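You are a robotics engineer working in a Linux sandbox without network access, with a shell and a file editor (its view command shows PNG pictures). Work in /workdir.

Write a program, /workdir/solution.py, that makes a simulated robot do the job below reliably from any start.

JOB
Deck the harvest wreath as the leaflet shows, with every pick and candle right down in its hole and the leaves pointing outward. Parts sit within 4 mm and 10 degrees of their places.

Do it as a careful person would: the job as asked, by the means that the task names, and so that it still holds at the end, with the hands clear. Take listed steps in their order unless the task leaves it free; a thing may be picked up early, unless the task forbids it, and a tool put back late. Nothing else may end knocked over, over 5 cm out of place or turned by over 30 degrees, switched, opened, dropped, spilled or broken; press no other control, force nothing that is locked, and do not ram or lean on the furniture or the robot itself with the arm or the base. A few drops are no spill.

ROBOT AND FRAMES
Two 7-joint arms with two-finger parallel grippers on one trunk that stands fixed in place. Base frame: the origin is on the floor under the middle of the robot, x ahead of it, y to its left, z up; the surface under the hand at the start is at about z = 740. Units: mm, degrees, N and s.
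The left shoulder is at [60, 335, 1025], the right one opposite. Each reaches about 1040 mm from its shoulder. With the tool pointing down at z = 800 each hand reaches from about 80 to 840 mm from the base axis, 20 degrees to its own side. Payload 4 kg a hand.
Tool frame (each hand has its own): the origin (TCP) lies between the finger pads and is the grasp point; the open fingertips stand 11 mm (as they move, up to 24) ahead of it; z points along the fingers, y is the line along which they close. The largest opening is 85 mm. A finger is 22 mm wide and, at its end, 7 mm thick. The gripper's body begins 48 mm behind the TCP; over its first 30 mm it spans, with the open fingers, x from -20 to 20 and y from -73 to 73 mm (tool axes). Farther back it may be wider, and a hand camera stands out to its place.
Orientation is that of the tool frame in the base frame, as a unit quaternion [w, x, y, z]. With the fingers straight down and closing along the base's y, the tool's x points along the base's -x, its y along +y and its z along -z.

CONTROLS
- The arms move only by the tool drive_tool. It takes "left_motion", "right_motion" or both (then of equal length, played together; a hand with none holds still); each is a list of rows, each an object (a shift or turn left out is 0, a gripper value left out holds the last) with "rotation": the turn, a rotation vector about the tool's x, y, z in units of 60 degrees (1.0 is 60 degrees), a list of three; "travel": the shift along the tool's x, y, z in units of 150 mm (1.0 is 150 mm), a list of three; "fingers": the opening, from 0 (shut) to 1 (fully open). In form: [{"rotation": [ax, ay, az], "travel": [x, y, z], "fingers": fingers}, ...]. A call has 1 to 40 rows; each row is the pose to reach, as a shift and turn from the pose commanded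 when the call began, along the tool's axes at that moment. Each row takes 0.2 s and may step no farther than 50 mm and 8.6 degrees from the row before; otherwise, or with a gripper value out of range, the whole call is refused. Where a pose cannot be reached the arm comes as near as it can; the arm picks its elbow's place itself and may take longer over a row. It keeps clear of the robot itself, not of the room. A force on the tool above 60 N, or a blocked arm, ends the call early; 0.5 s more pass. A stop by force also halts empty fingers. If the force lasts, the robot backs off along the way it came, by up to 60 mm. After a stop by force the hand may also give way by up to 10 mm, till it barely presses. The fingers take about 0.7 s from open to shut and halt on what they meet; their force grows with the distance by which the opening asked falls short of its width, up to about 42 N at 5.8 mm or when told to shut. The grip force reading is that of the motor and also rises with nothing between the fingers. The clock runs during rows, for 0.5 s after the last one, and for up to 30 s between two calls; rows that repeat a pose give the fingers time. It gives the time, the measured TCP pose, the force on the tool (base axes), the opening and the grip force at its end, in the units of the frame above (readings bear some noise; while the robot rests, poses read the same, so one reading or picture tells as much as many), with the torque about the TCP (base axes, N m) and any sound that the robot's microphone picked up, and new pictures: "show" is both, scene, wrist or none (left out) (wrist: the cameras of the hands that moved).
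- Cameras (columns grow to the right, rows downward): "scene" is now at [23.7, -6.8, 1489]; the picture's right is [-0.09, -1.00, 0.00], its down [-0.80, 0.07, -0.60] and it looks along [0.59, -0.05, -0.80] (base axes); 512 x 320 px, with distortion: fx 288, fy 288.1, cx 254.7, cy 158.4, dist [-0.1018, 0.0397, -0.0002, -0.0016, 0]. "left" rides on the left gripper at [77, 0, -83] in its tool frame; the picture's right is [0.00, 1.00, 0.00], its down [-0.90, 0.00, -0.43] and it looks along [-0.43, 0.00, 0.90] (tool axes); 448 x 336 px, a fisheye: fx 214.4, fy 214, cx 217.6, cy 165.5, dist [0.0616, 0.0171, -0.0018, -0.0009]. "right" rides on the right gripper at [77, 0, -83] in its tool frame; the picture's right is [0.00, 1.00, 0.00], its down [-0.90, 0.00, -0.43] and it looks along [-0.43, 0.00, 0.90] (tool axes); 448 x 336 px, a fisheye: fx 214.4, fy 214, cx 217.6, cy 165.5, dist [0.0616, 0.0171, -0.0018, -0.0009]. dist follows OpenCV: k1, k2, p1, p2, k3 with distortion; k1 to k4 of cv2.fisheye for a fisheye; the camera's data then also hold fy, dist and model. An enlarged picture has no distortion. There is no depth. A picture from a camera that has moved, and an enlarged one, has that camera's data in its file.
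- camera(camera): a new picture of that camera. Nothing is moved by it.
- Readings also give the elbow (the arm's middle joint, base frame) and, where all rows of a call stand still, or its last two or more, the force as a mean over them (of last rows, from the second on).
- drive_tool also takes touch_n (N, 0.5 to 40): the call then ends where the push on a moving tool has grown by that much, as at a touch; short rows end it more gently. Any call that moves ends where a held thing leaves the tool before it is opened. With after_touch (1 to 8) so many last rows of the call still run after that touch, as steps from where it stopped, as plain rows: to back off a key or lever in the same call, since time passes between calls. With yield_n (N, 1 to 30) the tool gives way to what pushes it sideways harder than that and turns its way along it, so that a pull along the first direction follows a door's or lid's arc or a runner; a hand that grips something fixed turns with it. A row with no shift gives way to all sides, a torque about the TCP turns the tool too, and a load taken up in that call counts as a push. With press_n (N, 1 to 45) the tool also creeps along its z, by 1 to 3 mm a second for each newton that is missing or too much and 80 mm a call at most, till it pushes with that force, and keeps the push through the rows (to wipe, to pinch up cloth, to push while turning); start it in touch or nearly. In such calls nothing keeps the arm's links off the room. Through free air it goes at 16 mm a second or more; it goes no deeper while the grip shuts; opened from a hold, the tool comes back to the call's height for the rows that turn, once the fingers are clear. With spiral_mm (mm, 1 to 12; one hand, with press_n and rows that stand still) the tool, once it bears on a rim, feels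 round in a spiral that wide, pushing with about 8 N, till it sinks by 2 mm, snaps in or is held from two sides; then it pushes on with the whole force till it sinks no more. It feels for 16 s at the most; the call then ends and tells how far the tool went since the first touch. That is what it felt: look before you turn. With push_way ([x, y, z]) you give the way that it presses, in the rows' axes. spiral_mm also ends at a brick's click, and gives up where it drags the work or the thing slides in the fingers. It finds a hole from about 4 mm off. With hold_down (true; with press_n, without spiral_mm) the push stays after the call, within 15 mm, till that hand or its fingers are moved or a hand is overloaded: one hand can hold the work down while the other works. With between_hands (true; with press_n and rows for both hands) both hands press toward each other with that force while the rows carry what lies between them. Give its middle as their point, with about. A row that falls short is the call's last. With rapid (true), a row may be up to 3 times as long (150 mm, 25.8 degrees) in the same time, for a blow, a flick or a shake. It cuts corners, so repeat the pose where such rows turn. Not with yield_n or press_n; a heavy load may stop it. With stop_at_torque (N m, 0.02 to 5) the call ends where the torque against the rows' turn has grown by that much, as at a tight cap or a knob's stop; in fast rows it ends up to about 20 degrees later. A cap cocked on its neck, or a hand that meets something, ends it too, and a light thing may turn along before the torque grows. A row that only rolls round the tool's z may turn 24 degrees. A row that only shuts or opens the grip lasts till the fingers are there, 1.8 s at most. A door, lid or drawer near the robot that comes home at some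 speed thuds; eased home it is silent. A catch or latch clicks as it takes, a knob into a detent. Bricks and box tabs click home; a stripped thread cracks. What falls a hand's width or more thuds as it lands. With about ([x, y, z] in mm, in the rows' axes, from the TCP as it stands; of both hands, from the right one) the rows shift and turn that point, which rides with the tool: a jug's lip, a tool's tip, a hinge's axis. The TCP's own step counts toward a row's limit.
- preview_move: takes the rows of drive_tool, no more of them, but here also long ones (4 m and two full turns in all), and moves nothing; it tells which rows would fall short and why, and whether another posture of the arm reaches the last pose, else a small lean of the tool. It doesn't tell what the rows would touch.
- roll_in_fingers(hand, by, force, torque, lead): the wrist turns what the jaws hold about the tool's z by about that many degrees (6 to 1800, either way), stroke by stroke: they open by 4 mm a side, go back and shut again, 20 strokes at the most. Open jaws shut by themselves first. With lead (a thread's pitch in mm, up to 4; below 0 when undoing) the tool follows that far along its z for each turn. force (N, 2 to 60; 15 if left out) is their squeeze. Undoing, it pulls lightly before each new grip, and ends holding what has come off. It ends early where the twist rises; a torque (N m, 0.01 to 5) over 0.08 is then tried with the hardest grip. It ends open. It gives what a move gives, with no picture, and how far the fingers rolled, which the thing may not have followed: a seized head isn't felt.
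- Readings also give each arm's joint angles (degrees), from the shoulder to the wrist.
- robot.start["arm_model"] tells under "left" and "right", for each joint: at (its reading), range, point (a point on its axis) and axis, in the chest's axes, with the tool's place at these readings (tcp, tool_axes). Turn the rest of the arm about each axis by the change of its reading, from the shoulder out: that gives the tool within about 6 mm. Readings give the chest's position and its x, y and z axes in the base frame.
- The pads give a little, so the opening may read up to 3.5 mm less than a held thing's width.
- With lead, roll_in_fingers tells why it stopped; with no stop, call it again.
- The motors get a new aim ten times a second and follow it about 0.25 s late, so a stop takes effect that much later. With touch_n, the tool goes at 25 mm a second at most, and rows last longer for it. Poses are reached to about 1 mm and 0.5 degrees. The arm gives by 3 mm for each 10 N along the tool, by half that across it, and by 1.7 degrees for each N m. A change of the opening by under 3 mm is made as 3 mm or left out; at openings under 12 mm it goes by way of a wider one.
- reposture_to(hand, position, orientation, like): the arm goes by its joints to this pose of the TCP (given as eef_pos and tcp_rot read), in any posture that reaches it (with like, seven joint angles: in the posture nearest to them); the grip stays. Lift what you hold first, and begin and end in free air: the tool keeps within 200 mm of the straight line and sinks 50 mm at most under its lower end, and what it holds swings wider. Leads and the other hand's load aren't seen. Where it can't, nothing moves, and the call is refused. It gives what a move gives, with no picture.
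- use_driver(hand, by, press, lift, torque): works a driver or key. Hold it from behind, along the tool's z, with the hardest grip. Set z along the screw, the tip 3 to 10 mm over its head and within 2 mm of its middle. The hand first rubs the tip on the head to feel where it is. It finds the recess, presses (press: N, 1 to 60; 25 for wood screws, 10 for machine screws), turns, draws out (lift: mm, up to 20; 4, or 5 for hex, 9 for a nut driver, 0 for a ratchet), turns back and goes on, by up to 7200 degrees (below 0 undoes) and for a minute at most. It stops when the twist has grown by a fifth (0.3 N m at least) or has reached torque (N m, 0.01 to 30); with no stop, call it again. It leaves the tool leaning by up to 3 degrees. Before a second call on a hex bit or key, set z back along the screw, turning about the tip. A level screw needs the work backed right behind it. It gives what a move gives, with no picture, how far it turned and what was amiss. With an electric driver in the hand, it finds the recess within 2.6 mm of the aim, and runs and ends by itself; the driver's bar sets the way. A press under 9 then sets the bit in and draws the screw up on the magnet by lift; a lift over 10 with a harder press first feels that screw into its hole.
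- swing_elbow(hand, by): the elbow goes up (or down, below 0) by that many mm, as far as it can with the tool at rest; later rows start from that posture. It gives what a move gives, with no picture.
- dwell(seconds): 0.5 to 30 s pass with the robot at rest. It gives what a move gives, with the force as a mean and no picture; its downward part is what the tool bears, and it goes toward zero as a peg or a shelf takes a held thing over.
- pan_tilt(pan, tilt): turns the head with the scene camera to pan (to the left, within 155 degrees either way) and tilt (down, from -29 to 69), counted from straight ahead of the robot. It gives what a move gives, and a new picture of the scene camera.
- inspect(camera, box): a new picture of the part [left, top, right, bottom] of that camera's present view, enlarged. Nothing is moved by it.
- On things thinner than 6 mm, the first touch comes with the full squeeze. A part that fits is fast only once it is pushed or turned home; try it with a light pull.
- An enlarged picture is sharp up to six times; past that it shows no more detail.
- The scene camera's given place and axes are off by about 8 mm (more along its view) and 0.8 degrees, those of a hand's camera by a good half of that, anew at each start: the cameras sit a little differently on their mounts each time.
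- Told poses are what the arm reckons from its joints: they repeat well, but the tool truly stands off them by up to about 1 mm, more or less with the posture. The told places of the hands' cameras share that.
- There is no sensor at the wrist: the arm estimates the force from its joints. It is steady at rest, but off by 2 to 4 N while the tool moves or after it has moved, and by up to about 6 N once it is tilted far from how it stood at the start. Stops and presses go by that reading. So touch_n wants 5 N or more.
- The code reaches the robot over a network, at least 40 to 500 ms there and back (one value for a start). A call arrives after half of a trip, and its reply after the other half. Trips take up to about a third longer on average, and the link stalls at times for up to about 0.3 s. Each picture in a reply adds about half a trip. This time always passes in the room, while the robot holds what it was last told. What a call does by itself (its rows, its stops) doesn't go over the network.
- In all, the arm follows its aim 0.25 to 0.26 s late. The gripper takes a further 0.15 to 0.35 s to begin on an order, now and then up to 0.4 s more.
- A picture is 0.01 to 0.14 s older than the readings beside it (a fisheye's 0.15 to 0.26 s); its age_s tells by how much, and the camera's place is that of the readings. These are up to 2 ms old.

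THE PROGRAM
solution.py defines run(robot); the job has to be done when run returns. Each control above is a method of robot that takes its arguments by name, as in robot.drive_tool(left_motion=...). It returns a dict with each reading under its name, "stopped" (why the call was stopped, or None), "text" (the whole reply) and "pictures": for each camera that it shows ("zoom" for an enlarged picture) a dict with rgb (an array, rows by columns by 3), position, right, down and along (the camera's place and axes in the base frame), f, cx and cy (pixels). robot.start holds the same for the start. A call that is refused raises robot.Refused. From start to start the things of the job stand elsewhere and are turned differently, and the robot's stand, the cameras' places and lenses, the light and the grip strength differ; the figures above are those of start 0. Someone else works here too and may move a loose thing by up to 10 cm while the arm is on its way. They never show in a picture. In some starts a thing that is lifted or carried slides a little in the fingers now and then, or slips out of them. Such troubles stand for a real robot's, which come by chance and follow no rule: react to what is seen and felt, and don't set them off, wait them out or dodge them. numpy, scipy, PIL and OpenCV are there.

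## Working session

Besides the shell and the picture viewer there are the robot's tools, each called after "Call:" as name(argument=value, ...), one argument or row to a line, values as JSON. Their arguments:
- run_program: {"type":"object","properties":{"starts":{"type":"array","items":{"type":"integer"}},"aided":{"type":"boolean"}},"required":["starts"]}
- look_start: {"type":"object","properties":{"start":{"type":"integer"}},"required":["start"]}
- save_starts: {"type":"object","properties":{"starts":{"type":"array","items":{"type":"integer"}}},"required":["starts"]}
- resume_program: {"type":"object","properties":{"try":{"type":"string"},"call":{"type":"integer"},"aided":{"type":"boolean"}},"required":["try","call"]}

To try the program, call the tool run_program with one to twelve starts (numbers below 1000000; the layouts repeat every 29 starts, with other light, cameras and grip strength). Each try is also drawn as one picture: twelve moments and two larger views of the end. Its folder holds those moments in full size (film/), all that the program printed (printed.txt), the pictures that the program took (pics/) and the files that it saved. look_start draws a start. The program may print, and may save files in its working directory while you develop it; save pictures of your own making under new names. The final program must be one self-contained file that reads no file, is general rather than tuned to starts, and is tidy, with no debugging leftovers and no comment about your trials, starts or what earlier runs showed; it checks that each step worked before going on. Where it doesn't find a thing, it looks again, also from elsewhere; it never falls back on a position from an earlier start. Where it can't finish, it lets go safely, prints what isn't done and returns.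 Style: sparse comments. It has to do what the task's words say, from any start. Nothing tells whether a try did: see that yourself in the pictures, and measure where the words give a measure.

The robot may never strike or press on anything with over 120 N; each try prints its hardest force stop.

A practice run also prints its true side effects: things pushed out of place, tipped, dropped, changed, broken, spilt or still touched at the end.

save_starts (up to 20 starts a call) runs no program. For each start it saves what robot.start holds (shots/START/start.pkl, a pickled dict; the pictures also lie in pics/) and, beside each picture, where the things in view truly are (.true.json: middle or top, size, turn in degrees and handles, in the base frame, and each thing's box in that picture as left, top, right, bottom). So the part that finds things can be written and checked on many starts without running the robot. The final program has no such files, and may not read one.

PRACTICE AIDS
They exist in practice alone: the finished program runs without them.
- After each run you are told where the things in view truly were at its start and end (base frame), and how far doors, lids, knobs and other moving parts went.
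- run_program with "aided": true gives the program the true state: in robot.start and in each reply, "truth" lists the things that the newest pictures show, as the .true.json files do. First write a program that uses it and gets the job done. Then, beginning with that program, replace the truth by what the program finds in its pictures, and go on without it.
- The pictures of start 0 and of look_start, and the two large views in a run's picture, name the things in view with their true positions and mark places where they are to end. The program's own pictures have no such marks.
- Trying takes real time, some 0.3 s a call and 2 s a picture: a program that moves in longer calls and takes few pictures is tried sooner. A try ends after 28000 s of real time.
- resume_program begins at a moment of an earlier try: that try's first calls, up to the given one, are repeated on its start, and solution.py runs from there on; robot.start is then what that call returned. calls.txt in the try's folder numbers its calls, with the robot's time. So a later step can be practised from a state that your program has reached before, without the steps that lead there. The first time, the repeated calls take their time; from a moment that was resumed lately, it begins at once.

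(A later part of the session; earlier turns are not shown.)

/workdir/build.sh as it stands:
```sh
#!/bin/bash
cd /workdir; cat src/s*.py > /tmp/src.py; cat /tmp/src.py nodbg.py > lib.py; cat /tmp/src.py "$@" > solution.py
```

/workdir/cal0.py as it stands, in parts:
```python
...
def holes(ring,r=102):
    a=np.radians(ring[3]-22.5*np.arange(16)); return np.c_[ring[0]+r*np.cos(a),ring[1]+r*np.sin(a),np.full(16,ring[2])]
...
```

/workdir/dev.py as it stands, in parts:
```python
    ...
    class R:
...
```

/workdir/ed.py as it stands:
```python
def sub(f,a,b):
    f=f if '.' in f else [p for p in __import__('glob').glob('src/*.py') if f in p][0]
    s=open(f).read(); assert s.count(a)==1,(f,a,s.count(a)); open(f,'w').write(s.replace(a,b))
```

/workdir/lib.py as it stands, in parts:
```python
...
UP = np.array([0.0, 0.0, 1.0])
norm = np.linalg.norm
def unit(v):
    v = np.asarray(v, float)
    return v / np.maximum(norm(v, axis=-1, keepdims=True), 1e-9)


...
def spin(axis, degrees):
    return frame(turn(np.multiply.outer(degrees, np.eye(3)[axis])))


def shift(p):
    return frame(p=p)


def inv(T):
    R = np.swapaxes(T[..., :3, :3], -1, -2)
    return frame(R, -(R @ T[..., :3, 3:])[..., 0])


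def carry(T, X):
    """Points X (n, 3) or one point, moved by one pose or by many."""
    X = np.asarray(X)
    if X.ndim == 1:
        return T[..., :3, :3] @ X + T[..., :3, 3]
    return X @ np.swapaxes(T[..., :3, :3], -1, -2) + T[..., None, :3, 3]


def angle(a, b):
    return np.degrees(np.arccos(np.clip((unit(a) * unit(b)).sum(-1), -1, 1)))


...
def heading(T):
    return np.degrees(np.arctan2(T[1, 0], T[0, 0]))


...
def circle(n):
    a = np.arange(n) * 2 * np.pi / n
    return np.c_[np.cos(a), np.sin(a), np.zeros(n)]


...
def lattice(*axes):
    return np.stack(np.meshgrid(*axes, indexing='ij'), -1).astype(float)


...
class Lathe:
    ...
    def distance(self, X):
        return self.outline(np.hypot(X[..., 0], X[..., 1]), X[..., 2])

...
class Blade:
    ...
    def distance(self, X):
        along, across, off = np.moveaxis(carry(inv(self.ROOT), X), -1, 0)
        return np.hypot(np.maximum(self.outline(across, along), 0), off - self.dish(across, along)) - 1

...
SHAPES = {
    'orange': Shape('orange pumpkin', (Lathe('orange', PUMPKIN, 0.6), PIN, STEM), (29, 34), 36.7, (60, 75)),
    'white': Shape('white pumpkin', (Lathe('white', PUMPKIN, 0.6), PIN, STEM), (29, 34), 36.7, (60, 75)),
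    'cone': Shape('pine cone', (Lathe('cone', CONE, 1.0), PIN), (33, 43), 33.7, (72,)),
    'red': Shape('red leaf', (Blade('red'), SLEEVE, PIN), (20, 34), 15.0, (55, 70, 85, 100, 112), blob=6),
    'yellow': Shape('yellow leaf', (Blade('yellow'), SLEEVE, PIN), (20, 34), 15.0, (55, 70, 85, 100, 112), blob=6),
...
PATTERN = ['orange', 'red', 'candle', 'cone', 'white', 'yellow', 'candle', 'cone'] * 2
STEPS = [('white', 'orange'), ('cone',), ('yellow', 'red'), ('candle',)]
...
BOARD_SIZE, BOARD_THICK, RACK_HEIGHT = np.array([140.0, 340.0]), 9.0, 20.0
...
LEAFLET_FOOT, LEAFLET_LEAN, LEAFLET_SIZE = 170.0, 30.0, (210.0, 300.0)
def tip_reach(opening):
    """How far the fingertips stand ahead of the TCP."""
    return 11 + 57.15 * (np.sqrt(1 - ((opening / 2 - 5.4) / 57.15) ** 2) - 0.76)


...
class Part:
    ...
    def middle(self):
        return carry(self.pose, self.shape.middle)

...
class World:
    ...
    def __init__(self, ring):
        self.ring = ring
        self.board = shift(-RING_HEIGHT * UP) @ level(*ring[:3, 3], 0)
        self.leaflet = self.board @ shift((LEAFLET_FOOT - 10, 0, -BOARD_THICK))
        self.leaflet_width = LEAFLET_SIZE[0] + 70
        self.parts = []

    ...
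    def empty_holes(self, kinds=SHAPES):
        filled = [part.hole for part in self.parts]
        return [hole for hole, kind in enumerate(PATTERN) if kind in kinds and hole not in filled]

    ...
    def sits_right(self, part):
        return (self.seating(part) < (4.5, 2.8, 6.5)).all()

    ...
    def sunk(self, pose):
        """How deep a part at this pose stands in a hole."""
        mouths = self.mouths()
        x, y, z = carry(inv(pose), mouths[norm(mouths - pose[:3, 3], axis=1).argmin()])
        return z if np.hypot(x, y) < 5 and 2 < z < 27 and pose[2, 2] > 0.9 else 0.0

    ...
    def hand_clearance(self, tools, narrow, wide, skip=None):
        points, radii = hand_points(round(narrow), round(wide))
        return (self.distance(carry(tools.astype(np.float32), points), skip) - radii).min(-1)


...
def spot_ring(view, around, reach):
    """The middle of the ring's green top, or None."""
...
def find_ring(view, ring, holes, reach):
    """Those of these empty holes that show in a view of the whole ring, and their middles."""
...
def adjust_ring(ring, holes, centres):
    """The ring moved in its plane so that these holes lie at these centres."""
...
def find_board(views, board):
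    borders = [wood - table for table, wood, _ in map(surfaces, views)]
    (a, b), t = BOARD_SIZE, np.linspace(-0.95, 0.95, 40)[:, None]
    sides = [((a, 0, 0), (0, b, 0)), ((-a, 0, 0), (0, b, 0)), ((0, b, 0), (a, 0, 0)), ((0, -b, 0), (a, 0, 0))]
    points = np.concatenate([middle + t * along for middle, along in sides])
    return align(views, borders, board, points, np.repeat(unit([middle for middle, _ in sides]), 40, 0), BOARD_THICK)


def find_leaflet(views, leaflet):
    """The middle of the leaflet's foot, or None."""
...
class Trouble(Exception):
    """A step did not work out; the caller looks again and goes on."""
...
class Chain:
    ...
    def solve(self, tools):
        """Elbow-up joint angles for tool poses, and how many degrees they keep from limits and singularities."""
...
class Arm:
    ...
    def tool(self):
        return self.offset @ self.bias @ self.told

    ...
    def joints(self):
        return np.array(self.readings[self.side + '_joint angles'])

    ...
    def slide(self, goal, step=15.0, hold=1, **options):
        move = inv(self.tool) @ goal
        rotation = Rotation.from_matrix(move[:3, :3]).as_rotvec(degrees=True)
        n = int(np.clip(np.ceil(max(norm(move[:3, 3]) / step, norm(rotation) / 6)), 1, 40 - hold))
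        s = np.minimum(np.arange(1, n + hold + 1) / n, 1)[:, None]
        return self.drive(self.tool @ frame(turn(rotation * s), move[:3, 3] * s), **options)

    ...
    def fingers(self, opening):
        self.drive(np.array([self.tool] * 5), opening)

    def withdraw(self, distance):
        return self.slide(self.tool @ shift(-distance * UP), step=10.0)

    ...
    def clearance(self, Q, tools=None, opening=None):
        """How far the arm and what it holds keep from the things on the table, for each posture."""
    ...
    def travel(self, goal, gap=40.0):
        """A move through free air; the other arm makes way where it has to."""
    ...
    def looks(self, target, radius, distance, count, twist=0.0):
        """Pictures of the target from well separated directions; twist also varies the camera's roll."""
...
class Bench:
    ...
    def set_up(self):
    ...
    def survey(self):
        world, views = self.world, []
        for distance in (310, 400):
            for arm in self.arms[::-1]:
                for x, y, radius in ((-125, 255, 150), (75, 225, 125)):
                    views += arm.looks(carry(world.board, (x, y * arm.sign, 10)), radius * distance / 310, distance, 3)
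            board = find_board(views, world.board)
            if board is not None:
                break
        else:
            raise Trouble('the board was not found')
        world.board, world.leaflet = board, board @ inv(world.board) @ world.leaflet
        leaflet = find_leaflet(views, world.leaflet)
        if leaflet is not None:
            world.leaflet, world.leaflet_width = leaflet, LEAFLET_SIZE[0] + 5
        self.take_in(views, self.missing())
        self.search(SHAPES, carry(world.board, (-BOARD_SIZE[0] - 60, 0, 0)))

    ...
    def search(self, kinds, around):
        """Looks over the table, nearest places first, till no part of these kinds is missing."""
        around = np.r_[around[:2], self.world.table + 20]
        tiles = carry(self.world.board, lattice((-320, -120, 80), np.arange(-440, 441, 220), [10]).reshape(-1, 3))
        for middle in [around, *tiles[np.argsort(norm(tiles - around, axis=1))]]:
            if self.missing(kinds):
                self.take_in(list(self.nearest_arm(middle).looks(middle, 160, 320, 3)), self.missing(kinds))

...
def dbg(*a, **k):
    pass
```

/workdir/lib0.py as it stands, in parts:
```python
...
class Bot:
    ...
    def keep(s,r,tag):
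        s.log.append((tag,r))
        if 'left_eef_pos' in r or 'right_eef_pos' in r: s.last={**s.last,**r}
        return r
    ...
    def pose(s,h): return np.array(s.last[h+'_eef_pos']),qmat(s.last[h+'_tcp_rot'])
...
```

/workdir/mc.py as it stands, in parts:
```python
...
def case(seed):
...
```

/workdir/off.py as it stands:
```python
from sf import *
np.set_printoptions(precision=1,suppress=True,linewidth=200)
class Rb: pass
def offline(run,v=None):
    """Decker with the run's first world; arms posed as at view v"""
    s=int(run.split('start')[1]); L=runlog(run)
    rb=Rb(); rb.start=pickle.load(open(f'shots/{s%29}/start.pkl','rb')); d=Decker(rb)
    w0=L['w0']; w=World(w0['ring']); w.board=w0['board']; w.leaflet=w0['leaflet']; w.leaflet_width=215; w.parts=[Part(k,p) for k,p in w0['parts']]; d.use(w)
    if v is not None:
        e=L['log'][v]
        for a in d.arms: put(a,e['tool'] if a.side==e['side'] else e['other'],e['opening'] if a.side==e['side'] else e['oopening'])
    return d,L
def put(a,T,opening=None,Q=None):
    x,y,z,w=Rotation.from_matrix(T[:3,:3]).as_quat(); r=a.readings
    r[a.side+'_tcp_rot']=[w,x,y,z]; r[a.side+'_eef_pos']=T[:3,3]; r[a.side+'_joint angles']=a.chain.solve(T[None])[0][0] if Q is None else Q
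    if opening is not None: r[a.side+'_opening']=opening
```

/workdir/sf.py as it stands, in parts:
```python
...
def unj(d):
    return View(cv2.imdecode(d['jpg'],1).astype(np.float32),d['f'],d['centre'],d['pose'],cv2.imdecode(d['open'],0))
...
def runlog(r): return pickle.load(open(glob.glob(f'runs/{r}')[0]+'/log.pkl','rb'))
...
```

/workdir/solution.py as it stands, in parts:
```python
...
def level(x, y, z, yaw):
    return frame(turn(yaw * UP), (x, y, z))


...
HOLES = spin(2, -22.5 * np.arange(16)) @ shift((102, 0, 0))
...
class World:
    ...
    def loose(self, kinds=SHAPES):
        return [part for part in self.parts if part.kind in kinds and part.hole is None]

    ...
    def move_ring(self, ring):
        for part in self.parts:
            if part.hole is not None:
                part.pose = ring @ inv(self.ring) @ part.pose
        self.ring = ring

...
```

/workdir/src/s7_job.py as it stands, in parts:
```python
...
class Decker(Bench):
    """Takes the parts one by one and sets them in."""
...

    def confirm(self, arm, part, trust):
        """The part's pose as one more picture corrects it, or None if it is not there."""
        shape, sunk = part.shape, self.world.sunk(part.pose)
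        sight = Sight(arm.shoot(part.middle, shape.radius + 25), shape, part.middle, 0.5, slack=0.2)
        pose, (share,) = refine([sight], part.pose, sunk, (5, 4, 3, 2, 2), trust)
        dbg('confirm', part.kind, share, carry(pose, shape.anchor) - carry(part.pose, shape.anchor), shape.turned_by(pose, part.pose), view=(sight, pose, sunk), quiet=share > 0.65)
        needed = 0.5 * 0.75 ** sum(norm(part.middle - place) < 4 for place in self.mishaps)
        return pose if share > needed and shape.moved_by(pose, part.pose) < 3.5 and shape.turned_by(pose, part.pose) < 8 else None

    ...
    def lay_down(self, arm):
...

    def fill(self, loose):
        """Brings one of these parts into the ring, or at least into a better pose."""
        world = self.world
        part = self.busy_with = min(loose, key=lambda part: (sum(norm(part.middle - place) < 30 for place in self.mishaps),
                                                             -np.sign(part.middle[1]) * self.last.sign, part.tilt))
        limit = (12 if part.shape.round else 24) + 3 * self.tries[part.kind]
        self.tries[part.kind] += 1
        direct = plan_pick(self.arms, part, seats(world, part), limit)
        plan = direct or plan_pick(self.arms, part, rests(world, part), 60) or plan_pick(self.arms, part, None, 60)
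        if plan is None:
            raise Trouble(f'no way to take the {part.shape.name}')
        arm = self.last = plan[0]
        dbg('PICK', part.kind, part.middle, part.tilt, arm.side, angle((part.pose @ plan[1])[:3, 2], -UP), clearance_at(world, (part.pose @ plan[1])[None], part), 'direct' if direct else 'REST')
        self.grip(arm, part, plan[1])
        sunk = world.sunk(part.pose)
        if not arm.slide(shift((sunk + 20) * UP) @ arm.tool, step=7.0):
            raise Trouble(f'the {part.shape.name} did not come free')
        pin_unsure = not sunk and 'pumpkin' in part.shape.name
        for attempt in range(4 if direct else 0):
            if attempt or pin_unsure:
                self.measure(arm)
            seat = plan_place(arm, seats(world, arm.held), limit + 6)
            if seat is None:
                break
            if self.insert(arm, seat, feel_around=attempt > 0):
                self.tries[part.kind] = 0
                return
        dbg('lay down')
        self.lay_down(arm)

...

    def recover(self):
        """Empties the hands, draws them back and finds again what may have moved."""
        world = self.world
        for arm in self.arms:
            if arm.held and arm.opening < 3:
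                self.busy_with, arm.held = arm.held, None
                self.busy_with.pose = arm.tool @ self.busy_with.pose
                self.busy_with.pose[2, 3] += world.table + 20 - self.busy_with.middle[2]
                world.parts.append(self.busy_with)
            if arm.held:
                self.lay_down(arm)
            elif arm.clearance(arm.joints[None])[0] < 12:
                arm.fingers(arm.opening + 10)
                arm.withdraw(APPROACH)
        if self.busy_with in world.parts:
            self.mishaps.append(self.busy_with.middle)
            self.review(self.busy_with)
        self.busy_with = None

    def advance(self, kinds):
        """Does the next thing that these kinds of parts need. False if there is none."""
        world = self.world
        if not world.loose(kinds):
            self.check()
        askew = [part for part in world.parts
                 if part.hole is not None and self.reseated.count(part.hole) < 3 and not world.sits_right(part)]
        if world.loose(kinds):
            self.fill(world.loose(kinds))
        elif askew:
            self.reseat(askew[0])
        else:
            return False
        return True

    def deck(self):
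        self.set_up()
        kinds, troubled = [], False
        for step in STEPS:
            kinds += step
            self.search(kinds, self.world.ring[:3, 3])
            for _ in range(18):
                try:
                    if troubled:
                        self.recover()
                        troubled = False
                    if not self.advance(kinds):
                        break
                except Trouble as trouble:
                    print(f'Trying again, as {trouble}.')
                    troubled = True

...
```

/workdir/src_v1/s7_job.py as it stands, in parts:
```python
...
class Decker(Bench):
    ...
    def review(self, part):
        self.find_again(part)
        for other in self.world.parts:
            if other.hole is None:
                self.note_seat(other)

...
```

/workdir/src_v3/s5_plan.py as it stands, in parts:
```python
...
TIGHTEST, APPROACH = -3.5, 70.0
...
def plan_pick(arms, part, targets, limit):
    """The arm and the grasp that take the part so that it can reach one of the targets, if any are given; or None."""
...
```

```bash
cd /workdir; ls runs | tr '\n' ' ' | cut -c1-1500; echo; grep -H "slipped\|made out\|has moved" runs/*/dbg.txt | sed 's/runs.//; s/.dbg.txt//; s/  */ /g' | cut -c1-110; echo; grep -H "^ *[0-9].* own" runs/01[478]*/dbg.txt | sed 's/runs.//; s/.dbg.txt//; s/  */ /g' | cut -c1-110
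```

```text
003_start0 004_start0 005_start0 006_start0 007_start0 008_start29 008_start30 009_start29 009_start33 010_start30 010_start31 010_start32 010_start34 010_start35 010_start37 010_start38 010_start39 010_start40 010_start51 010_start54 010_start56 011_start29 011_start38 012_start29 012_start38 012_start40 012_start51 013_start8 014_start59 014_start60 014_start61 014_start62 014_start63 014_start64 014_start65 014_start66 014_start67 014_start68 015_start60 016_start60 017_start69 017_start70 017_start71 017_start72 017_start73 017_start74 017_start75 017_start76 017_start77 017_start78 018_start79 018_start80 018_start81 018_start82 018_start83 018_start84 018_start85 018_start86 018_start87 

011_start29: 420 c 18 v53 f25 TROUBLE the pine cone slipped out
011_start29: 758 c 27 v84 f45 TROUBLE the pine cone slipped out
011_start29: 916 c 30 v103 f50 TROUBLE the pine cone slipped out
011_start29: 2350 c 74 v227 f129 TROUBLE the yellow leaf slipped out
012_start38: 1737 c 83 v206 f97 TROUBLE the yellow leaf slipped out
012_start38:# 1737 c 83 v206 f97 Looking again: the yellow leaf slipped out
012_start40: 984 c 55 v114 f49 TROUBLE the red leaf has moved
012_start40:# 984 c 55 v114 f49 Looking again: the red leaf has moved
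012_start40: 1016 c 58 v118 f50 TROUBLE the yellow leaf has moved
012_start40:# 1016 c 58 v118 f50 Looking again: the yellow leaf has moved
012_start40: 1181 c 85 v138 f56 TROUBLE the red leaf has moved
012_start40:# 1181 c 85 v138 f56 Looking again: the red leaf has moved
012_start40: 1275 c 91 v146 f60 TROUBLE the red leaf has moved
012_start40:# 1275 c 91 v146 f60 Looking again: the red leaf has moved
012_start40: 1311 c 95 v151 f61 TROUBLE the red leaf slipped out
012_start40: 1314 c 95 v151 f61 TROUBLE the red leaf slipped out
012_start40: 1319 c 95 v151 f61 TROUBLE the red leaf slipped out
012_start40: 1322 c 95 v151 f61 TROUBLE the red leaf slipped out
012_start40: 1325 c 95 v151 f61 TROUBLE the red leaf slipped out
012_start40: 1328 c 95 v151 f61 TROUBLE the red leaf slipped out
012_start40: 1330 c 95 v151 f61 TROUBLE the red leaf slipped out
012_start40: 1333 c 95 v151 f61 TROUBLE the red leaf slipped out
012_start40: 1337 c 95 v151 f61 TROUBLE the red leaf slipped out
012_start40: 1341 c 95 v151 f61 TROUBLE the red leaf slipped out
012_start40: 1344 c 95 v151 f61 TROUBLE the red leaf slipped out
012_start40: 1347 c 95 v151 f61 TROUBLE the red leaf slipped out
012_start40: 1352 c 95 v151 f61 TROUBLE the red leaf slipped out
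012_start40: 1355 c 95 v151 f61 TROUBLE the red leaf slipped out
012_start40: 1358 c 95 v151 f61 TROUBLE the red leaf slipped out
012_start40: 1363 c 95 v151 f61 TROUBLE the red leaf slipped out
012_start40: 1368 c 95 v151 f61 TROUBLE the red leaf slipped out
012_start40: 1425 c 99 v158 f62 TROUBLE the red leaf has moved
012_start40:# 1425 c 99 v158 f62 Looking again: the red leaf has moved
012_start40: 1607 c108 v190 f63 TROUBLE the red leaf slipped out
012_start40: 1610 c109 v190 f63 TROUBLE the red leaf slipped out
012_start40: 1612 c109 v190 f63 TROUBLE the red leaf slipped out
012_start40: 1617 c109 v190 f63 TROUBLE the red leaf slipped out
012_start40: 1620 c109 v190 f63 TROUBLE the red leaf slipped out
012_start40: 1623 c109 v190 f63 TROUBLE the red leaf slipped out
012_start40: 1626 c109 v190 f63 TROUBLE the red leaf slipped out
012_start40: 1628 c109 v190 f63 TROUBLE the red leaf slipped out
012_start40: 1633 c109 v190 f63 TROUBLE the red leaf slipped out
012_start40: 1635 c109 v190 f63 TROUBLE the red leaf slipped out
012_start40: 1638 c109 v190 f63 TROUBLE the red leaf slipped out
012_start40: 1641 c109 v190 f63 TROUBLE the red leaf slipped out
012_start40: 1645 c109 v190 f63 TROUBLE the red leaf slipped out
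012_start40: 1651 c109 v190 f63 TROUBLE the red leaf slipped out
012_start40: 1653 c109 v190 f63 TROUBLE the red leaf slipped out
012_start40: 1658 c109 v190 f63 TROUBLE the red leaf slipped out
012_start40: 1662 c109 v190 f63 TROUBLE the red leaf slipped out
012_start40: 1668 c109 v190 f63 TROUBLE the red leaf slipped out
012_start51: 2186 c119 v230 f90 TROUBLE the yellow leaf has moved
012_start51:# 2186 c119 v230 f90 Looking again: the yellow leaf has moved
014_start61: 570 c 32 v72 f37 TROUBLE the red leaf has moved
014_start63: 301 c 19 v33 f10 TROUBLE the orange pumpkin slipped
014_start63: 521 c 29 v62 f18 TROUBLE the orange pumpkin slipped
014_start63: 571 c 31 v66 f19 TROUBLE the orange pumpkin slipped
014_start65: 730 c 51 v93 f46 TROUBLE the red leaf has moved
014_start66: 678 c 38 v85 f47 TROUBLE the yellow leaf slipped
014_start68: 527 c 26 v69 f38 TROUBLE the pine cone has moved
014_start68: 637 c 31 v85 f46 TROUBLE the yellow leaf was not made out in the fingers
017_start74: 582 c 25 v71 f37 TROUBLE the red leaf has moved
017_start77: 450 c 19 v53 f25 TROUBLE the pine cone has moved
017_start77: 575 c 22 v65 f32 TROUBLE the pine cone has moved
017_start78: 681 c 26 v89 f31 TROUBLE the pine cone has moved
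018_start80: 671 c 31 v77 f38 TROUBLE the yellow leaf slipped

014_start60: 659 c 35 v80 f39 own 0.30 0.73 0.39 [0.49 0.05 0.37]
014_start62: 555 c 31 v71 f35 own 0.44 0.09 0.42 [-0.07 0.26 -0.03]
014_start62: 586 c 32 v76 f39 own 0.38 0.08 0.04 [-0.09 0.01 -0.03]
014_start62: 606 c 33 v81 f43 own 0.48 0.11 0.53 [-0.09 0.32 -0.04]
014_start62: 626 c 34 v86 f47 own 0.44 0.05 0.09 [-0.06 -0.04 -0.01]
014_start64: 372 c 22 v51 f23 own 0.42 0.09 0.74 [-0.04 -0.57 -0.02]
014_start65: 575 c 28 v78 f36 own 0.52 0.09 0.39 [0.07 0.24 0.03]
014_start68: 619 c 31 v82 f43 own 0.00 0.03 0.04 [-0.05 -0.01 -0.01]
014_start68: 1010 c 65 v116 f63 own 0.31 0.17 0.14 [ 0.12 -0.08 0.12]
014_start68: 1038 c 66 v121 f67 own 0.27 0.14 0.36 [ 0.15 -0.1 -0.02]
014_start68: 1062 c 66 v126 f71 own 0.32 0.33 0.23 [ 0.26 -0.13 0.19]
014_start68: 1084 c 67 v131 f75 own 0.39 0.48 0.40 [ 0.38 -0.15 0.29]
017_start69: 849 c 36 v97 f47 own 0.19 0.06 0.71 [0.01 0.19 0.04]
017_start70: 972 c 37 v107 f53 own 0.56 0.07 0.54 [-0.2 0.57 -0.03]
017_start73: 632 c 27 v79 f39 own 0.12 0.13 0.29 [0.09 0.18 0.07]
017_start74: 1016 c 39 v118 f68 own 0.55 0.10 0.29 [-0.15 -0.37 0.01]
018_start86: 687 c 27 v90 f35 own 0.56 0.15 0.46 [-0.15 -0.37 -0.01]
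```

```bash
cd /workdir; export OMP_NUM_THREADS=1; cat >> src/s5_plan.py <<'E'
def plan_drag(arms, part, stroke=26.0):
    """The arm and the first and last pose with which shut fingertips draw the part out of a corner; or None."""
    world, X = arms[0].world, carry(part.pose, part.shape.surface)
    ways = circle(24)
    paths = X[::3] + ways[:, None, None] * np.arange(7, 71, 7)[:, None, None]
    free = np.minimum.accumulate(world.distance(paths, part).min(-1), 1) > min(world.distance(X, part).min(), 0) - 1.5
    way = ways[np.argmax((free * np.minimum(world.distance(paths + 10 * UP, part), 20).mean(-1)).sum(1))]
    top = np.r_[part.middle[:2], X[:, 2].max()]
    ahead, tilt, yaw, roll = lattice((-5, 0), (0, 20, 40), range(0, 360, 30), (0, 90)).reshape(-1, 4).T
    firsts = shift(top + np.outer(ahead, way)) @ spin(2, yaw) @ spin(1, 180 - tilt) @ spin(2, roll) @ shift(-tip_reach(0) * UP)
    lasts = shift(stroke * way) @ firsts
    room = np.min([world.hand_clearance(shift(np.outer(tilt / 8, UP)) @ tools, 0, 0, part) for tools in (firsts, lasts)], 0)
    for arm in sorted(arms, key=lambda arm: -arm.sign * top[1]):
        slack = arm.chain.solve(np.r_[firsts, lasts, shift(APPROACH * UP) @ firsts])[1].reshape(3, -1).min(0)
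        merit = np.where((slack > 4) & (room > -1), np.minimum(room, 5) - tilt / 8 - ahead / 3, -np.inf)
        if np.isfinite(merit.max()):
            return arm, firsts[merit.argmax()], lasts[merit.argmax()]
    return None


E
tail -c 1900 src/s5_plan.py | head -12; ./build.sh dev.py; cat > mc2.py <<'E'
from mc import *
def two(seed):
    d,w,p,r,n=case(seed); out=[]; t=time.process_time()
    for i in range(7):
        if plan_pick(d.arms,p,None,60): return seed,p.kind,'OK',i,out,round(time.process_time()-t,1)
        pl=plan_drag(d.arms,p)
        if pl is None: return seed,p.kind,'NO DRAG',i,out,carry(inv(w.board),p.middle)
        s=(pl[2]-pl[1])[:3,3]; ax=unit(p.pose[:3,2]*(1,1,0)); along=ax*(s@ax); mv=along*0.8+(s-along)*0.45
        X=carry(p.pose,p.shape.surface)
        for k in np.linspace(1,0,8):
            if w.distance(X+k*mv,p).min()>-1.5: break
        p.pose=shift(k*mv)@p.pose; out.append((round(angle(pl[1][:3,2],-UP)),round(k*norm(mv))))
    return seed,p.kind,'STUCK',out,carry(inv(w.board),p.middle)
if __name__=='__main__':
    with Pool(2) as P:
        for x in P.imap(two,[3,21,26,28,51,68,116,117,120,139,153,158,164,187,197,202,235,262,268,316,328,340,367,375,383,398]): print(x)
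E
time python mc2.py
```

```text
     cost, grasp, (pose, *_) = cheapest(base[usable], tables, limit)
            if cost < limit:
                best, limit = (arm, inv(part.pose) @ pose @ grasp), cost - 1.5
    return best


def plan_place(arm, targets, limit):
    """The best of the targets for what the arm holds, or None."""
    if not len(targets[0]):
        return None
    cost, _, (pose,) = cheapest(np.zeros(1), [Options(arm, arm.held, inv(arm.held.pose)[None], *targets)], limit)
    return pose if cost < limit else None
(3, 'orange', 'OK', 1, [(0, 12)], 0.5)
(21, 'candle', 'OK', 3, [(20, 20), (0, 20), (0, 20)], 1.1)
(26, 'cone', 'STUCK', [(20, 21), (0, 21), (0, 21), (0, 21), (0, 21), (0, 21), (0, 21)], array([ 155.3, -197.1,    8.4]))
(28, 'candle', 'NO DRAG', 4, [(40, 13), (40, 13), (40, 13), (40, 13)], array([ 273.6, -401.2,    1.8]))
(51, 'candle', 'OK', 4, [(0, 21), (0, 21), (0, 21), (0, 21)], 1.7)
(68, 'cone', 'OK', 1, [(0, 20)], 0.7)
(116, 'white', 'OK', 1, [(0, 18)], 0.4)
(117, 'candle', 'OK', 1, [(20, 17)], 0.5)
(120, 'candle', 'OK', 1, [(0, 13)], 0.8)
(139, 'cone', 'OK', 3, [(0, 21), (0, 21), (20, 20)], 1.1)
(153, 'candle', 'NO DRAG', 0, [], array([156.7, -50.2,   1.8]))
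(158, 'candle', 'OK', 2, [(40, 19), (20, 20)], 0.7)
(164, 'white', 'OK', 2, [(0, 20), (0, 20)], 0.8)
(187, 'cone', 'OK', 2, [(0, 18), (0, 18)], 0.9)
(197, 'candle', 'OK', 1, [(0, 12)], 0.7)
(202, 'cone', 'OK', 1, [(0, 19)], 0.5)
(235, 'cone', 'OK', 1, [(20, 12)], 0.3)
(262, 'candle', 'OK', 1, [(20, 21)], 0.6)
(268, 'candle', 'OK', 1, [(20, 13)], 0.5)
(316, 'candle', 'STUCK', [(0, 21), (0, 20), (0, 21), (0, 21), (0, 21), (0, 21), (0, 21)], array([  93.9, -227.2,   10.8]))
(328, 'candle', 'OK', 1, [(0, 12)], 0.4)
(340, 'candle', 'OK', 1, [(0, 12)], 0.7)
(367, 'cone', 'OK', 4, [(0, 20), (0, 8), (0, 18), (0, 18)], 1.4)
(375, 'candle', 'STUCK', [(40, 12), (40, 12), (40, 12), (40, 12), (40, 12), (40, 12), (40, 12)], array([ 263.5, -335.5,    1.8]))
(383, 'white', 'OK', 1, [(0, 19)], 0.4)
(398, 'candle', 'OK', 3, [(0, 20), (0, 20), (0, 19)], 1.3)
real	0m12.943s
user	0m23.363s
sys	0m1.379s
```

```bash
cd /workdir; export OMP_NUM_THREADS=1; python - <<'E'
from ed import sub
sub('s5','''    way = ways[np.argmax((free * np.minimum(world.distance(paths + 10 * UP, part), 20).mean(-1)).sum(1))]
''','''    openness = (free * np.minimum(world.distance(paths + 10 * UP, part), 20).mean(-1)).sum(1)
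    way = ways[np.argmax(openness * (1 - 0.15 * ways @ unit(part.middle * (1, 1, 0))))]
''')
sub('s5','''    return pose if cost < limit else None
def plan_drag''','''    return pose if cost < limit else None


def plan_drag''') if '''else None
def plan_drag''' in open('src/s5_plan.py').read() else None
E
./build.sh dev.py; python mc2.py | cut -c1-150
```

```text
(3, 'orange', 'OK', 1, [(0, 13)], 0.8)
(21, 'candle', 'OK', 3, [(20, 20), (0, 20), (0, 20)], 1.0)
(26, 'cone', 'STUCK', [(20, 19), (20, 19), (20, 19), (20, 21), (20, 21), (20, 21), (20, 21)], array([159.6, -78.2,   8.4]))
(28, 'candle', 'STUCK', [(40, 17), (40, 19), (40, 20), (40, 20), (20, 20), (20, 21), (20, 21)], array([ 168.1, -266.1,    1.8]))
(51, 'candle', 'OK', 4, [(0, 21), (0, 21), (0, 21), (0, 21)], 1.5)
(68, 'cone', 'OK', 1, [(0, 20)], 0.6)
(116, 'white', 'OK', 2, [(0, 21), (0, 21)], 0.5)
(117, 'candle', 'OK', 1, [(20, 17)], 0.5)
(120, 'candle', 'OK', 1, [(0, 12)], 0.8)
(139, 'cone', 'OK', 3, [(0, 21), (0, 21), (0, 21)], 1.1)
(153, 'candle', 'NO DRAG', 0, [], array([156.7, -50.2,   1.8]))
(158, 'candle', 'STUCK', [(40, 21), (20, 21), (0, 21), (0, 20), (0, 20), (0, 19), (0, 19)], array([-90.5, 149.7,  10.8]))
(164, 'white', 'OK', 2, [(0, 20), (0, 20)], 0.7)
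(187, 'cone', 'OK', 1, [(0, 18)], 0.6)
(197, 'candle', 'OK', 1, [(0, 17)], 0.4)
(202, 'cone', 'OK', 5, [(0, 20), (0, 20), (0, 20), (0, 20), (0, 20)], 1.5)
(235, 'cone', 'OK', 1, [(20, 17)], 0.3)
(262, 'candle', 'OK', 2, [(0, 21), (0, 21)], 1.0)
(268, 'candle', 'OK', 1, [(20, 16)], 0.5)
(316, 'candle', 'OK', 4, [(0, 21), (0, 21), (0, 21), (0, 21)], 1.5)
(328, 'candle', 'OK', 5, [(0, 21), (0, 21), (0, 21), (0, 21), (0, 12)], 1.7)
(340, 'candle', 'OK', 1, [(0, 18)], 0.4)
(367, 'cone', 'STUCK', [(0, 16), (0, 0), (0, 0), (0, 0), (0, 0), (0, 0), (0, 0)], array([  68. , -221.5,   16.2]))
(375, 'candle', 'STUCK', [(20, 21), (20, 21), (20, 21), (20, 21), (20, 21), (20, 21), (20, 21)], array([ 156.8, -181.4,    1.8]))
(383, 'white', 'OK', 1, [(0, 12)], 0.4)
(398, 'candle', 'OK', 3, [(0, 20), (0, 20), (0, 19)], 1.3)
```

```bash
cd /workdir; export OMP_NUM_THREADS=1; python - <<'E'
s=open('src/s5_plan.py').read()
a=s.index('def plan_drag'); b=s.index('    top = np.r_[part.middle[:2]')
s=s[:a]+'''def way_out(arms, part):
    """The direction in which the shortest free shift brings the part to where it can be taken, or None."""
    world, pose = arms[0].world, part.pose
    X, shifts = carry(pose, part.shape.surface), np.arange(7, 141, 7)[:, None, None] * circle(24)
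    paths = X[::2] + shifts[:, :, None]
    free = np.minimum.accumulate(world.distance(paths, part).min(-1)) > min(world.distance(X, part).min(), 0) - 1.5
    room = free * np.minimum(world.distance(paths + 10 * UP, part), 20).mean(-1)
    for move in [shifts[i, k] for i in (1, 3, 7, 12, 19) for k in np.argsort(-room[i])[:5] if free[i, k]]:
        part.pose = shift(move) @ pose
        plan = plan_pick(arms, part, None, 40)
        part.pose = pose
        if plan:
            return unit(move)
    return None


def plan_drag(arms, part):
    """The arm and the first and last pose with which shut fingertips draw the part out of a corner; or None."""
    world, way = arms[0].world, way_out(arms, part)
    if way is None:
        return None
'''+s[b:]
s=s.replace("X[:, 2].max()]\n    ahead","carry(part.pose, part.shape.surface)[:, 2].max()]\n    ahead").replace('shift(stroke * way)','shift(26 * way)')
open('src/s5_plan.py','w').write(s)
E
./build.sh dev.py; python mc2.py | cut -c1-150
```

```text
(3, 'orange', 'OK', 1, [(0, 16)], 1.1)
(21, 'candle', 'OK', 3, [(20, 20), (0, 20), (0, 19)], 2.1)
(26, 'cone', 'NO DRAG', 3, [(20, 21), (0, 21), (0, 17)], array([ 155.7, -160.1,    8.4]))
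(28, 'candle', 'OK', 6, [(40, 12), (40, 14), (40, 13), (40, 13), (40, 13), (20, 13)], 4.3)
(51, 'candle', 'STUCK', [(0, 21), (0, 20), (0, 21), (0, 21), (0, 21), (0, 21), (0, 21)], array([104.6, 230.6,  10.8]))
(68, 'cone', 'OK', 1, [(0, 18)], 0.8)
(116, 'white', 'OK', 1, [(0, 18)], 0.6)
(117, 'candle', 'OK', 1, [(20, 12)], 1.0)
(120, 'candle', 'OK', 1, [(0, 12)], 1.3)
(139, 'cone', 'OK', 3, [(0, 21), (0, 21), (20, 20)], 2.6)
(153, 'candle', 'NO DRAG', 0, [], array([156.7, -50.2,   1.8]))
(158, 'candle', 'OK', 1, [(40, 15)], 0.9)
(164, 'white', 'OK', 1, [(0, 21)], 0.7)
(187, 'cone', 'OK', 1, [(0, 12)], 0.8)
(197, 'candle', 'OK', 1, [(0, 13)], 1.3)
(202, 'cone', 'OK', 1, [(0, 20)], 0.6)
(235, 'cone', 'OK', 1, [(20, 12)], 0.4)
(262, 'candle', 'OK', 1, [(0, 20)], 1.1)
(268, 'candle', 'OK', 1, [(20, 18)], 0.7)
(316, 'candle', 'OK', 1, [(0, 20)], 0.9)
(328, 'candle', 'OK', 1, [(0, 15)], 0.6)
(340, 'candle', 'OK', 1, [(0, 12)], 1.0)
(367, 'cone', 'OK', 1, [(0, 18)], 0.9)
(375, 'candle', 'NO DRAG', 0, [], array([ 179.1, -323.6,    1.8]))
(383, 'white', 'OK', 1, [(0, 19)], 0.5)
(398, 'candle', 'OK', 3, [(0, 20), (0, 20), (0, 20)], 3.6)
```

```bash
cd /workdir; export OMP_NUM_THREADS=1; python - <<'E'
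from ed import sub
sub('s7','''    def confirm(self, arm, part, trust):''','''    def mishaps_near(self, part, reach):
        return sum(norm(part.middle - place) < reach for place in self.mishaps)

    def confirm(self, arm, part, trust):''')
sub('s7','''0.75 ** sum(norm(part.middle - place) < 4 for place in self.mishaps)''','''0.75 ** self.mishaps_near(part, 4)''')
sub('s7','''        part = self.busy_with = min(loose, key=lambda part: (sum(norm(part.middle - place) < 30 for place in self.mishaps),
                                                             -np.sign(part.middle[1]) * self.last.sign, part.tilt))
''','''        part = min(loose, key=lambda part: (self.mishaps_near(part, 30), -np.sign(part.middle[1]) * self.last.sign, part.tilt))
        self.busy_with = part
''')
sub('s7','''        if plan is None:
            raise Trouble(f'no way to take the {part.shape.name}')
''','''        if plan is None:
            return self.drag(part)
''')
sub('s7','''    def fill(self, loose):''','''    def drag(self, part):
        """Rolls a part into the open, once a second look has shown that the fingers cannot get around it."""
        plan = self.mishaps_near(part, 60) and not self.world.sunk(part.pose) and plan_drag(self.arms, part)
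        if not plan:
            raise Trouble(f'there is no room to take the {part.shape.name}')
        arm, first, last = plan
        dbg('DRAG', part.kind, part.middle, arm.side, angle(first[:3, 2], -UP), last[:3, 3] - first[:3, 3])
        arm.fingers(0)
        arm.travel(shift(APPROACH * UP) @ first)
        arm.slide(shift(15 * UP) @ first)
        arm.slide(shift(-3 * UP) @ first, step=3.0, touch_n=6)
        dbg(' touch', arm.tool[:3, 3] - first[:3, 3], arm.readings[arm.side + '_contact_force'])
        arm.slide(shift(last[:3, 3] - first[:3, 3] - 2 * UP) @ arm.tool, step=4.0, touch_n=15)
        dbg(' dragged', arm.tool[:3, 3] - last[:3, 3], arm.readings[arm.side + '_contact_force'])
        arm.slide(shift(45 * UP) @ arm.tool)
        self.review(part)

    def fill(self, loose):''')
s=open('src/s7_job.py').read()
a=s.index('    def recover(self):'); b=s.index('    def advance(self')
s=s[:a]+'''    def free_hand(self, arm):
        """Lays down what the hand holds, or draws it back from what it is near."""
        if arm.held and arm.opening < 3:
            part = self.busy_with = arm.held
            part.pose, arm.held = arm.tool @ part.pose, None
            part.pose[2, 3] += self.world.table + 20 - part.middle[2]
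            self.world.parts.append(part)
        if arm.held:
            self.lay_down(arm)
        elif arm.clearance(arm.joints[None])[0] < 12:
            arm.fingers(arm.opening + 10)
            arm.withdraw(APPROACH)

    def recover(self):
        """Frees the hands and finds again what may have moved."""
        for arm in self.arms:
            self.free_hand(arm)
        if self.busy_with in self.world.parts:
            self.mishaps.append(self.busy_with.middle)
            self.review(self.busy_with)
        self.busy_with = None

'''+s[b:]
a=s.index('    def deck(self):')
s=s[:a]+'''    def complete(self, kinds):
        """Works on till all parts of these kinds are seen in their holes."""
        troubled = False
        for _ in range(30):
            try:
                if troubled:
                    self.recover()
                    troubled = False
                if not self.advance(kinds):
                    break
            except Trouble as trouble:
                print(f'Trying again, as {trouble}.')
                troubled = True
        if self.world.empty_holes(kinds):
            raise Trouble('a step could not be finished')

    def deck(self):
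        self.set_up()
        for kinds in itertools.accumulate(STEPS):
            self.search(kinds, self.world.ring[:3, 3])
            self.complete(kinds)

    def finish(self):
        for arm in self.arms:
            try:
                self.free_hand(arm)
                arm.travel(arm.home)
            except Trouble as trouble:
                print(f'The {arm.side} arm stays where it is, as {trouble}.')
        done = [part.hole for part in self.world.parts if part.hole is not None and self.world.sits_right(part)]
        left = [SHAPES[kind].name for hole, kind in enumerate(PATTERN) if hole not in done]
        print('Not in place: ' + ', '.join(left) + '.' if left else 'The wreath is decked.')


def run(robot):
    decker = Decker(robot)
    try:
        decker.deck()
    except Trouble as trouble:
        print(f'Stopped, as {trouble}.')
    finally:
        decker.finish()
'''
open('src/s7_job.py','w').write(s)
sub('s6','''        world, views = self.world, []
        for distance in (310, 400):
            for arm in self.arms[::-1]:
                for x, y, radius in ((-125, 255, 150), (75, 225, 125)):
                    views += arm.looks(carry(world.board, (x, y * arm.sign, 10)), radius * distance / 310, distance, 3)
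            board = find_board(views, world.board)
            if board is not None:
                break
        else:
            raise Trouble('the board was not found')
        world.board, world.leaflet = board, board @ inv(world.board) @ world.leaflet
        leaflet = find_leaflet(views, world.leaflet)
        if leaflet is not None:
            world.leaflet, world.leaflet_width = leaflet, LEAFLET_SIZE[0] + 5
''','''        world, views = self.world, []
        for distance in (310, 400):
            for arm in self.arms[::-1]:
                for x, y, radius in ((-125, 255, 150), (75, 225, 125)):
                    views += arm.looks(carry(world.board, (x, y * arm.sign, 10)), radius * distance / 310, distance, 3)
            board = find_board(views, world.board)
            if board is not None:
                world.board, world.leaflet = board, board @ inv(world.board) @ world.leaflet
                leaflet = find_leaflet(views, world.leaflet)
                if leaflet is not None:
                    world.leaflet, world.leaflet_width = leaflet, LEAFLET_SIZE[0] + 5
                    break
        if board is None:
            raise Trouble('the board was not found')
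''')
sub('s1','''        self.leaflet = self.board @ shift((LEAFLET_FOOT - 10, 0, -BOARD_THICK))
        self.leaflet_width = LEAFLET_SIZE[0] + 70
''','''        # Till the leaflet has been seen, the whole strip behind the board is kept clear.
        self.leaflet = self.board @ shift((LEAFLET_FOOT - 10, 0, -BOARD_THICK))
        self.leaflet_width = LEAFLET_SIZE[0] + 70
''')
E
cat sf.py | head -40; cat ev.py | head -60
```

```text
# show fits / views of a run: sf.py run f:1-5,9 v:3,4 [cols] [size]
from ld import *
import sys
def unj(d):
    return View(cv2.imdecode(d['jpg'],1).astype(np.float32),d['f'],d['centre'],d['pose'],cv2.imdecode(d['open'],0))
def rng(t):
    o=[]
    for a in t.split(','):
        b=list(map(int,a.split('-'))); o+=range(b[0],b[-1]+1)
    return o
def runlog(r): return pickle.load(open(glob.glob(f'runs/{r}')[0]+'/log.pkl','rb'))
if __name__=='__main__':
    L=runlog(sys.argv[1]); ims=[];lab=[]; num=[int(a) for a in sys.argv[2:] if ':' not in a]; cols,size=(num+[6,250][len(num):])
    for a in sys.argv[2:]:
        if ':' not in a: continue
        for i in rng(a[2:]):
            e=L['fits' if a[0]=='f' else 'log'][i]; v=unj(e['view']); k=size/max(v.rgb.shape[:2])
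            im=bgr(v.rgb); 
            im=cv2.resize(im,None,fx=k,fy=k,interpolation=cv2.INTER_CUBIC if k>1 else cv2.INTER_AREA)
            cs,_=cv2.findContours(cv2.resize(v.open,im.shape[1::-1],interpolation=0),cv2.RETR_LIST,cv2.CHAIN_APPROX_NONE); cv2.drawContours(im,cs,-1,(0,0,255),1)
            if a[0]=='f': draw(im,v,Part(e['kind'],e['pose']),e['sunk'],scale=k)
            ims.append(im); lab.append(f"{a[0]}{i} {e['tag']}")
    montage(ims,'v/a.png',cols,labels=lab)
# offline perception evaluation on logged runs: ev.py survey|check|confirm RUNGLOB...
from off import *
import lib,os
from multiprocessing import Pool
NAME=dict(orange='orange',white='white',cone='pine',red='red',yellow='yellow',candle='beeswax')
def centre(p):
    S=p.shape.surface; return carry(p.pose,(S.min(0)+S.max(0))/2)
def survey(run):
    d,L=offline(run); w=d.world; w.parts=[]; s=int(run.split('start')[1])
    views=[unj(e['view']) for e in L['log'] if e['tag']=='survey']
    d.examine=lambda part:None
    d.take_in(views,d.missing()); T=truth(s); out=[]; errs=[]
    for p in w.parts:
        c=[t for t in T if t['name'].startswith(NAME[p.kind])]; t=min(c,key=lambda t:norm(t['centre']-centre(p))); e=centre(p)-t['centre']
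        if p.kind=='cone' and norm(e)>50: continue
        if p.kind=='candle': errs.append(f'{e[2]:+.0f}/{norm(e[:2]):.0f}/{p.quality:.1f}')
        elif p.kind=='cone': errs.append(f'c{p.quality:.1f}')
        if norm(e)>(4.5 if p.kind=='candle' else 8) or p.quality<0.6: out.append(f'{p.kind} {e} t{p.tilt:.0f}/{t["tilt"]} q{p.quality:.2f} e{p.evidence:.0f}')
    return f'{run} missing {d.missing()} '+' '.join(sorted(errs))+' | '+'; '.join(out)
def check(run):
    d,L=offline(run); w=d.world; w.ring=L['ring']; t=[x for f in L['final'] for x in f if 'ring' in x['name']][0]
    views=[unj(e['view']) for e in L['log'] if e['tag']=='check'][-3:]; o={}
    for h,k in enumerate(PATTERN):
        shape=SHAPES[k]; seat=w.seat(h)
        sights=[Sight(v,shape,carry(seat,shape.middle),0.5,slack=0.5) for v in views]
        pose,sh=refine(sights,seat,shape.depth,trust=(3,3,3,4,4,10)); o.setdefault(k,[]).append(np.r_[w.seating(Part(k,pose),h)[:2],sh.mean()])
    return run+' '+' '.join(f'{k[:3]} {np.max(v,0)[0]:.1f} {np.min(v,0)[1]:+.1f}..{np.max(v,0)[1]:+.1f} q{np.min(v,0)[2]:.2f}' for k,v in o.items() if k in('candle','cone','white'))
def confirm(run):
    L=runlog(run); o={}
    for f in L['fits']:
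        if f['tag'] in('confirm','own') and f['kind'] in('cone','candle'):
            shape=SHAPES[f['kind']]; s=Sight(unj(f['view']),shape,carry(f['pose'],shape.middle),f['grain'],f['slack'])
            pose,(sh,)=refine([s],f['pose'],f['sunk'],(4,3,2,2),(1,1,0.7,1,1,2)); o.setdefault(f['kind']+f['tag'][0],[]).append(sh)
    return run+' '+' '.join(f'{k} {np.sort(v)[:2].round(2).tolist()} {np.mean(v):.2f}' for k,v in sorted(o.items()))
if __name__=='__main__':
    runs=[os.path.basename(r) for g in sys.argv[2:] for r in sorted(glob.glob('runs/'+g+'*'))]
    with Pool(2) as P:
        for o in P.imap(globals()[sys.argv[1]],runs): print(o)
```

```bash
cd /workdir; export OMP_NUM_THREADS=1; ./build.sh dev.py; cat > t6.py <<'E'
from off import *
from multiprocessing import Pool
import os
def one(run):
    L=runlog(run); ring=L['ring']; g=np.random.default_rng(1)
    V=[unj(e['view']) for e in L['log'] if e['tag']=='check']
    out=[]
    for views,empty in ((V[-6:-3],[2,6,10,14]),(V[-6:-3],[int(g.choice([2,6,10,14]))]),(V[-9:-6],[2,6,10,14,1,9])):
        r=[]
        for v in views:
            prior=shift(np.r_[g.normal(0,40,2),0])@ring@spin(2,g.uniform(-15,15))
            holes,c=find_ring(v,prior,empty,130)
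            if len(holes)>=max(len(empty)/2,1):
                m=spot_ring(v,prior[:3,3],130); R=adjust_ring(shift(m-prior[:3,3])@prior,holes,c)
                r.append('%.0f/%.0f'%(norm(R[:3,3]-ring[:3,3]),heading(inv(ring)@R)))
            else: r.append('S' if spot_ring(v,prior[:3,3],130) is None else '-')
        out.append(' '.join(r))
    return run+' | '+' | '.join(out)
if __name__=='__main__':
    with Pool(2) as P:
        for o in P.imap(one,[os.path.basename(r) for r in sorted(glob.glob('runs/01[78]*'))]): print(o)
E
python t6.py
```

```text
017_start69 | 0/-0 0/-0 0/-0 | 9/-5 2/-1 16/-9 | 0/-0 0/0 0/0
017_start70 | 0/-0 0/0 0/0 | 9/-5 3/-1 16/-9 | 0/-0 1/-0 1/-0
017_start71 | 0/-0 0/-0 0/-0 | 9/-5 2/-1 16/-9 | 0/-0 1/-0 0/-0
017_start72 | 1/-0 1/-0 1/-0 | 8/-5 2/-1 15/-9 | 1/-0 1/-0 1/-0
017_start73 | 1/0 0/0 1/0 | 9/-5 2/-1 15/-9 | 1/0 0/0 1/0
017_start74 | 0/0 0/0 0/0 | 9/-5 3/-1 16/-9 | 0/0 0/0 1/0
017_start75 | 0/-0 0/-0 1/-0 | 9/-5 2/-1 16/-9 | 0/0 0/-0 1/-0
017_start76 | 2/0 1/-0 1/-0 | 9/-5 3/-1 16/-9 | 2/0 1/-0 2/-0
017_start77 | 0/0 0/0 1/0 | 9/-5 3/-1 16/-9 | 1/0 0/0 1/0
017_start78 | 0/0 0/0 1/0 | 10/-5 3/-1 16/-9 | 1/0 1/0 1/0
018_start79 | 0/-0 0/-0 0/-0 | 9/-5 3/-1 16/-9 | 1/-0 0/-0 1/-0
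018_start80 | 0/-0 0/-0 1/-0 | 9/-5 2/-1 15/-9 | 0/0 0/0 1/0
018_start81 | 1/0 0/0 1/0 | 9/-5 3/-1 16/-9 | 1/0 0/0 0/0
018_start82 | 0/0 0/0 1/0 | 9/-5 3/-1 16/-9 | 0/-0 0/0 0/-0
018_start83 | 1/-0 1/-0 1/-0 | 8/-5 2/-1 15/-9 | 1/-0 0/-0 1/-0
018_start84 | 0/0 1/0 1/0 | 9/-5 2/-1 16/-9 | 0/0 0/0 1/0
018_start85 | 1/0 1/0 1/0 | 8/-5 2/-1 15/-9 | 1/-0 1/-0 0/-0
018_start86 | 1/0 1/0 1/0 | 9/-5 3/-1 16/-9 | 1/-0 0/-0 1/-0
018_start87 | 0/-0 1/-0 1/-0 | 9/-5 3/-1 15/-9 | 0/0 0/0 1/-0
```

```bash
cd /workdir; export OMP_NUM_THREADS=1; python - <<'E'
from ed import sub
sub('s6','''                world.move_ring(adjust_ring(shift(middle - world.ring[:3, 3]) @ world.ring, holes, centres))
''','''                yaw = heading(inv(HOLES[holes[0]])) + np.degrees(np.arctan2(*(centres[0] - middle)[1::-1]))
                world.move_ring(adjust_ring(level(*middle, yaw), holes, centres))
''')
E
cat > hook1.py <<'E'


# ---- practice only: sets parts down in awkward places and one leaf askew, to exercise the recovery
STATE['tmax']=3400
TODO={'pumpkin':[((0,35,0),(0,1,0))],'cone':[((-118,-118,0),(0.707,0.707,0))],'candle':[((-165,60,-9),(1,0,0)),((-112,122,0),(0.707,-0.707,0))],'leaf':['askew']}
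_fill=Decker.fill
def fill(self,loose):
    G=globals(); w=self.world; name=loose[0].shape.name.split()[-1]
    if not TODO[name]: return _fill(self,loose)
    job=TODO[name].pop(); keep={k:G[k] for k in('seats','free_spot','way_out')}
    try:
        if job=='askew':
            G['seats']=lambda world,part:(keep['seats'](world,part)[0]@spin(2,20.),0.0)
            dbg('HOOK askew'); return _fill(self,[min(loose,key=lambda p:p.tilt)])
        spot=carry(w.board,np.array(job[0],float)); way=w.board[:3,:3]@np.array(job[1],float)
        G['seats']=lambda world,part:(np.zeros((0,4,4)),0.0); G['free_spot']=lambda world,part:spot; G['way_out']=lambda arms,part:way
        SHAPES['candle'].rests=(90,)
        dbg('HOOK set down',name,spot)
        part=min(loose,key=lambda p:p.tilt); _fill(self,[part])
        for _ in range(2):
            part=min(w.loose([part.kind]),key=lambda p:norm(p.middle-spot)); self.busy_with=part
            self.mishaps.append(part.middle); self.drag(part)
        self.mishaps=[]
        dbg('HOOK done')
        part=min(w.loose([part.kind]),key=lambda p:norm(p.middle-spot))
    finally:
        G.update(keep); SHAPES['candle'].rests=(0,90)
    _fill(self,[part])
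Decker.fill=fill
E
./build.sh dev.py hook1.py; python -c "import ast;ast.parse(open('solution.py').read())"
```

```text
(no output)
```

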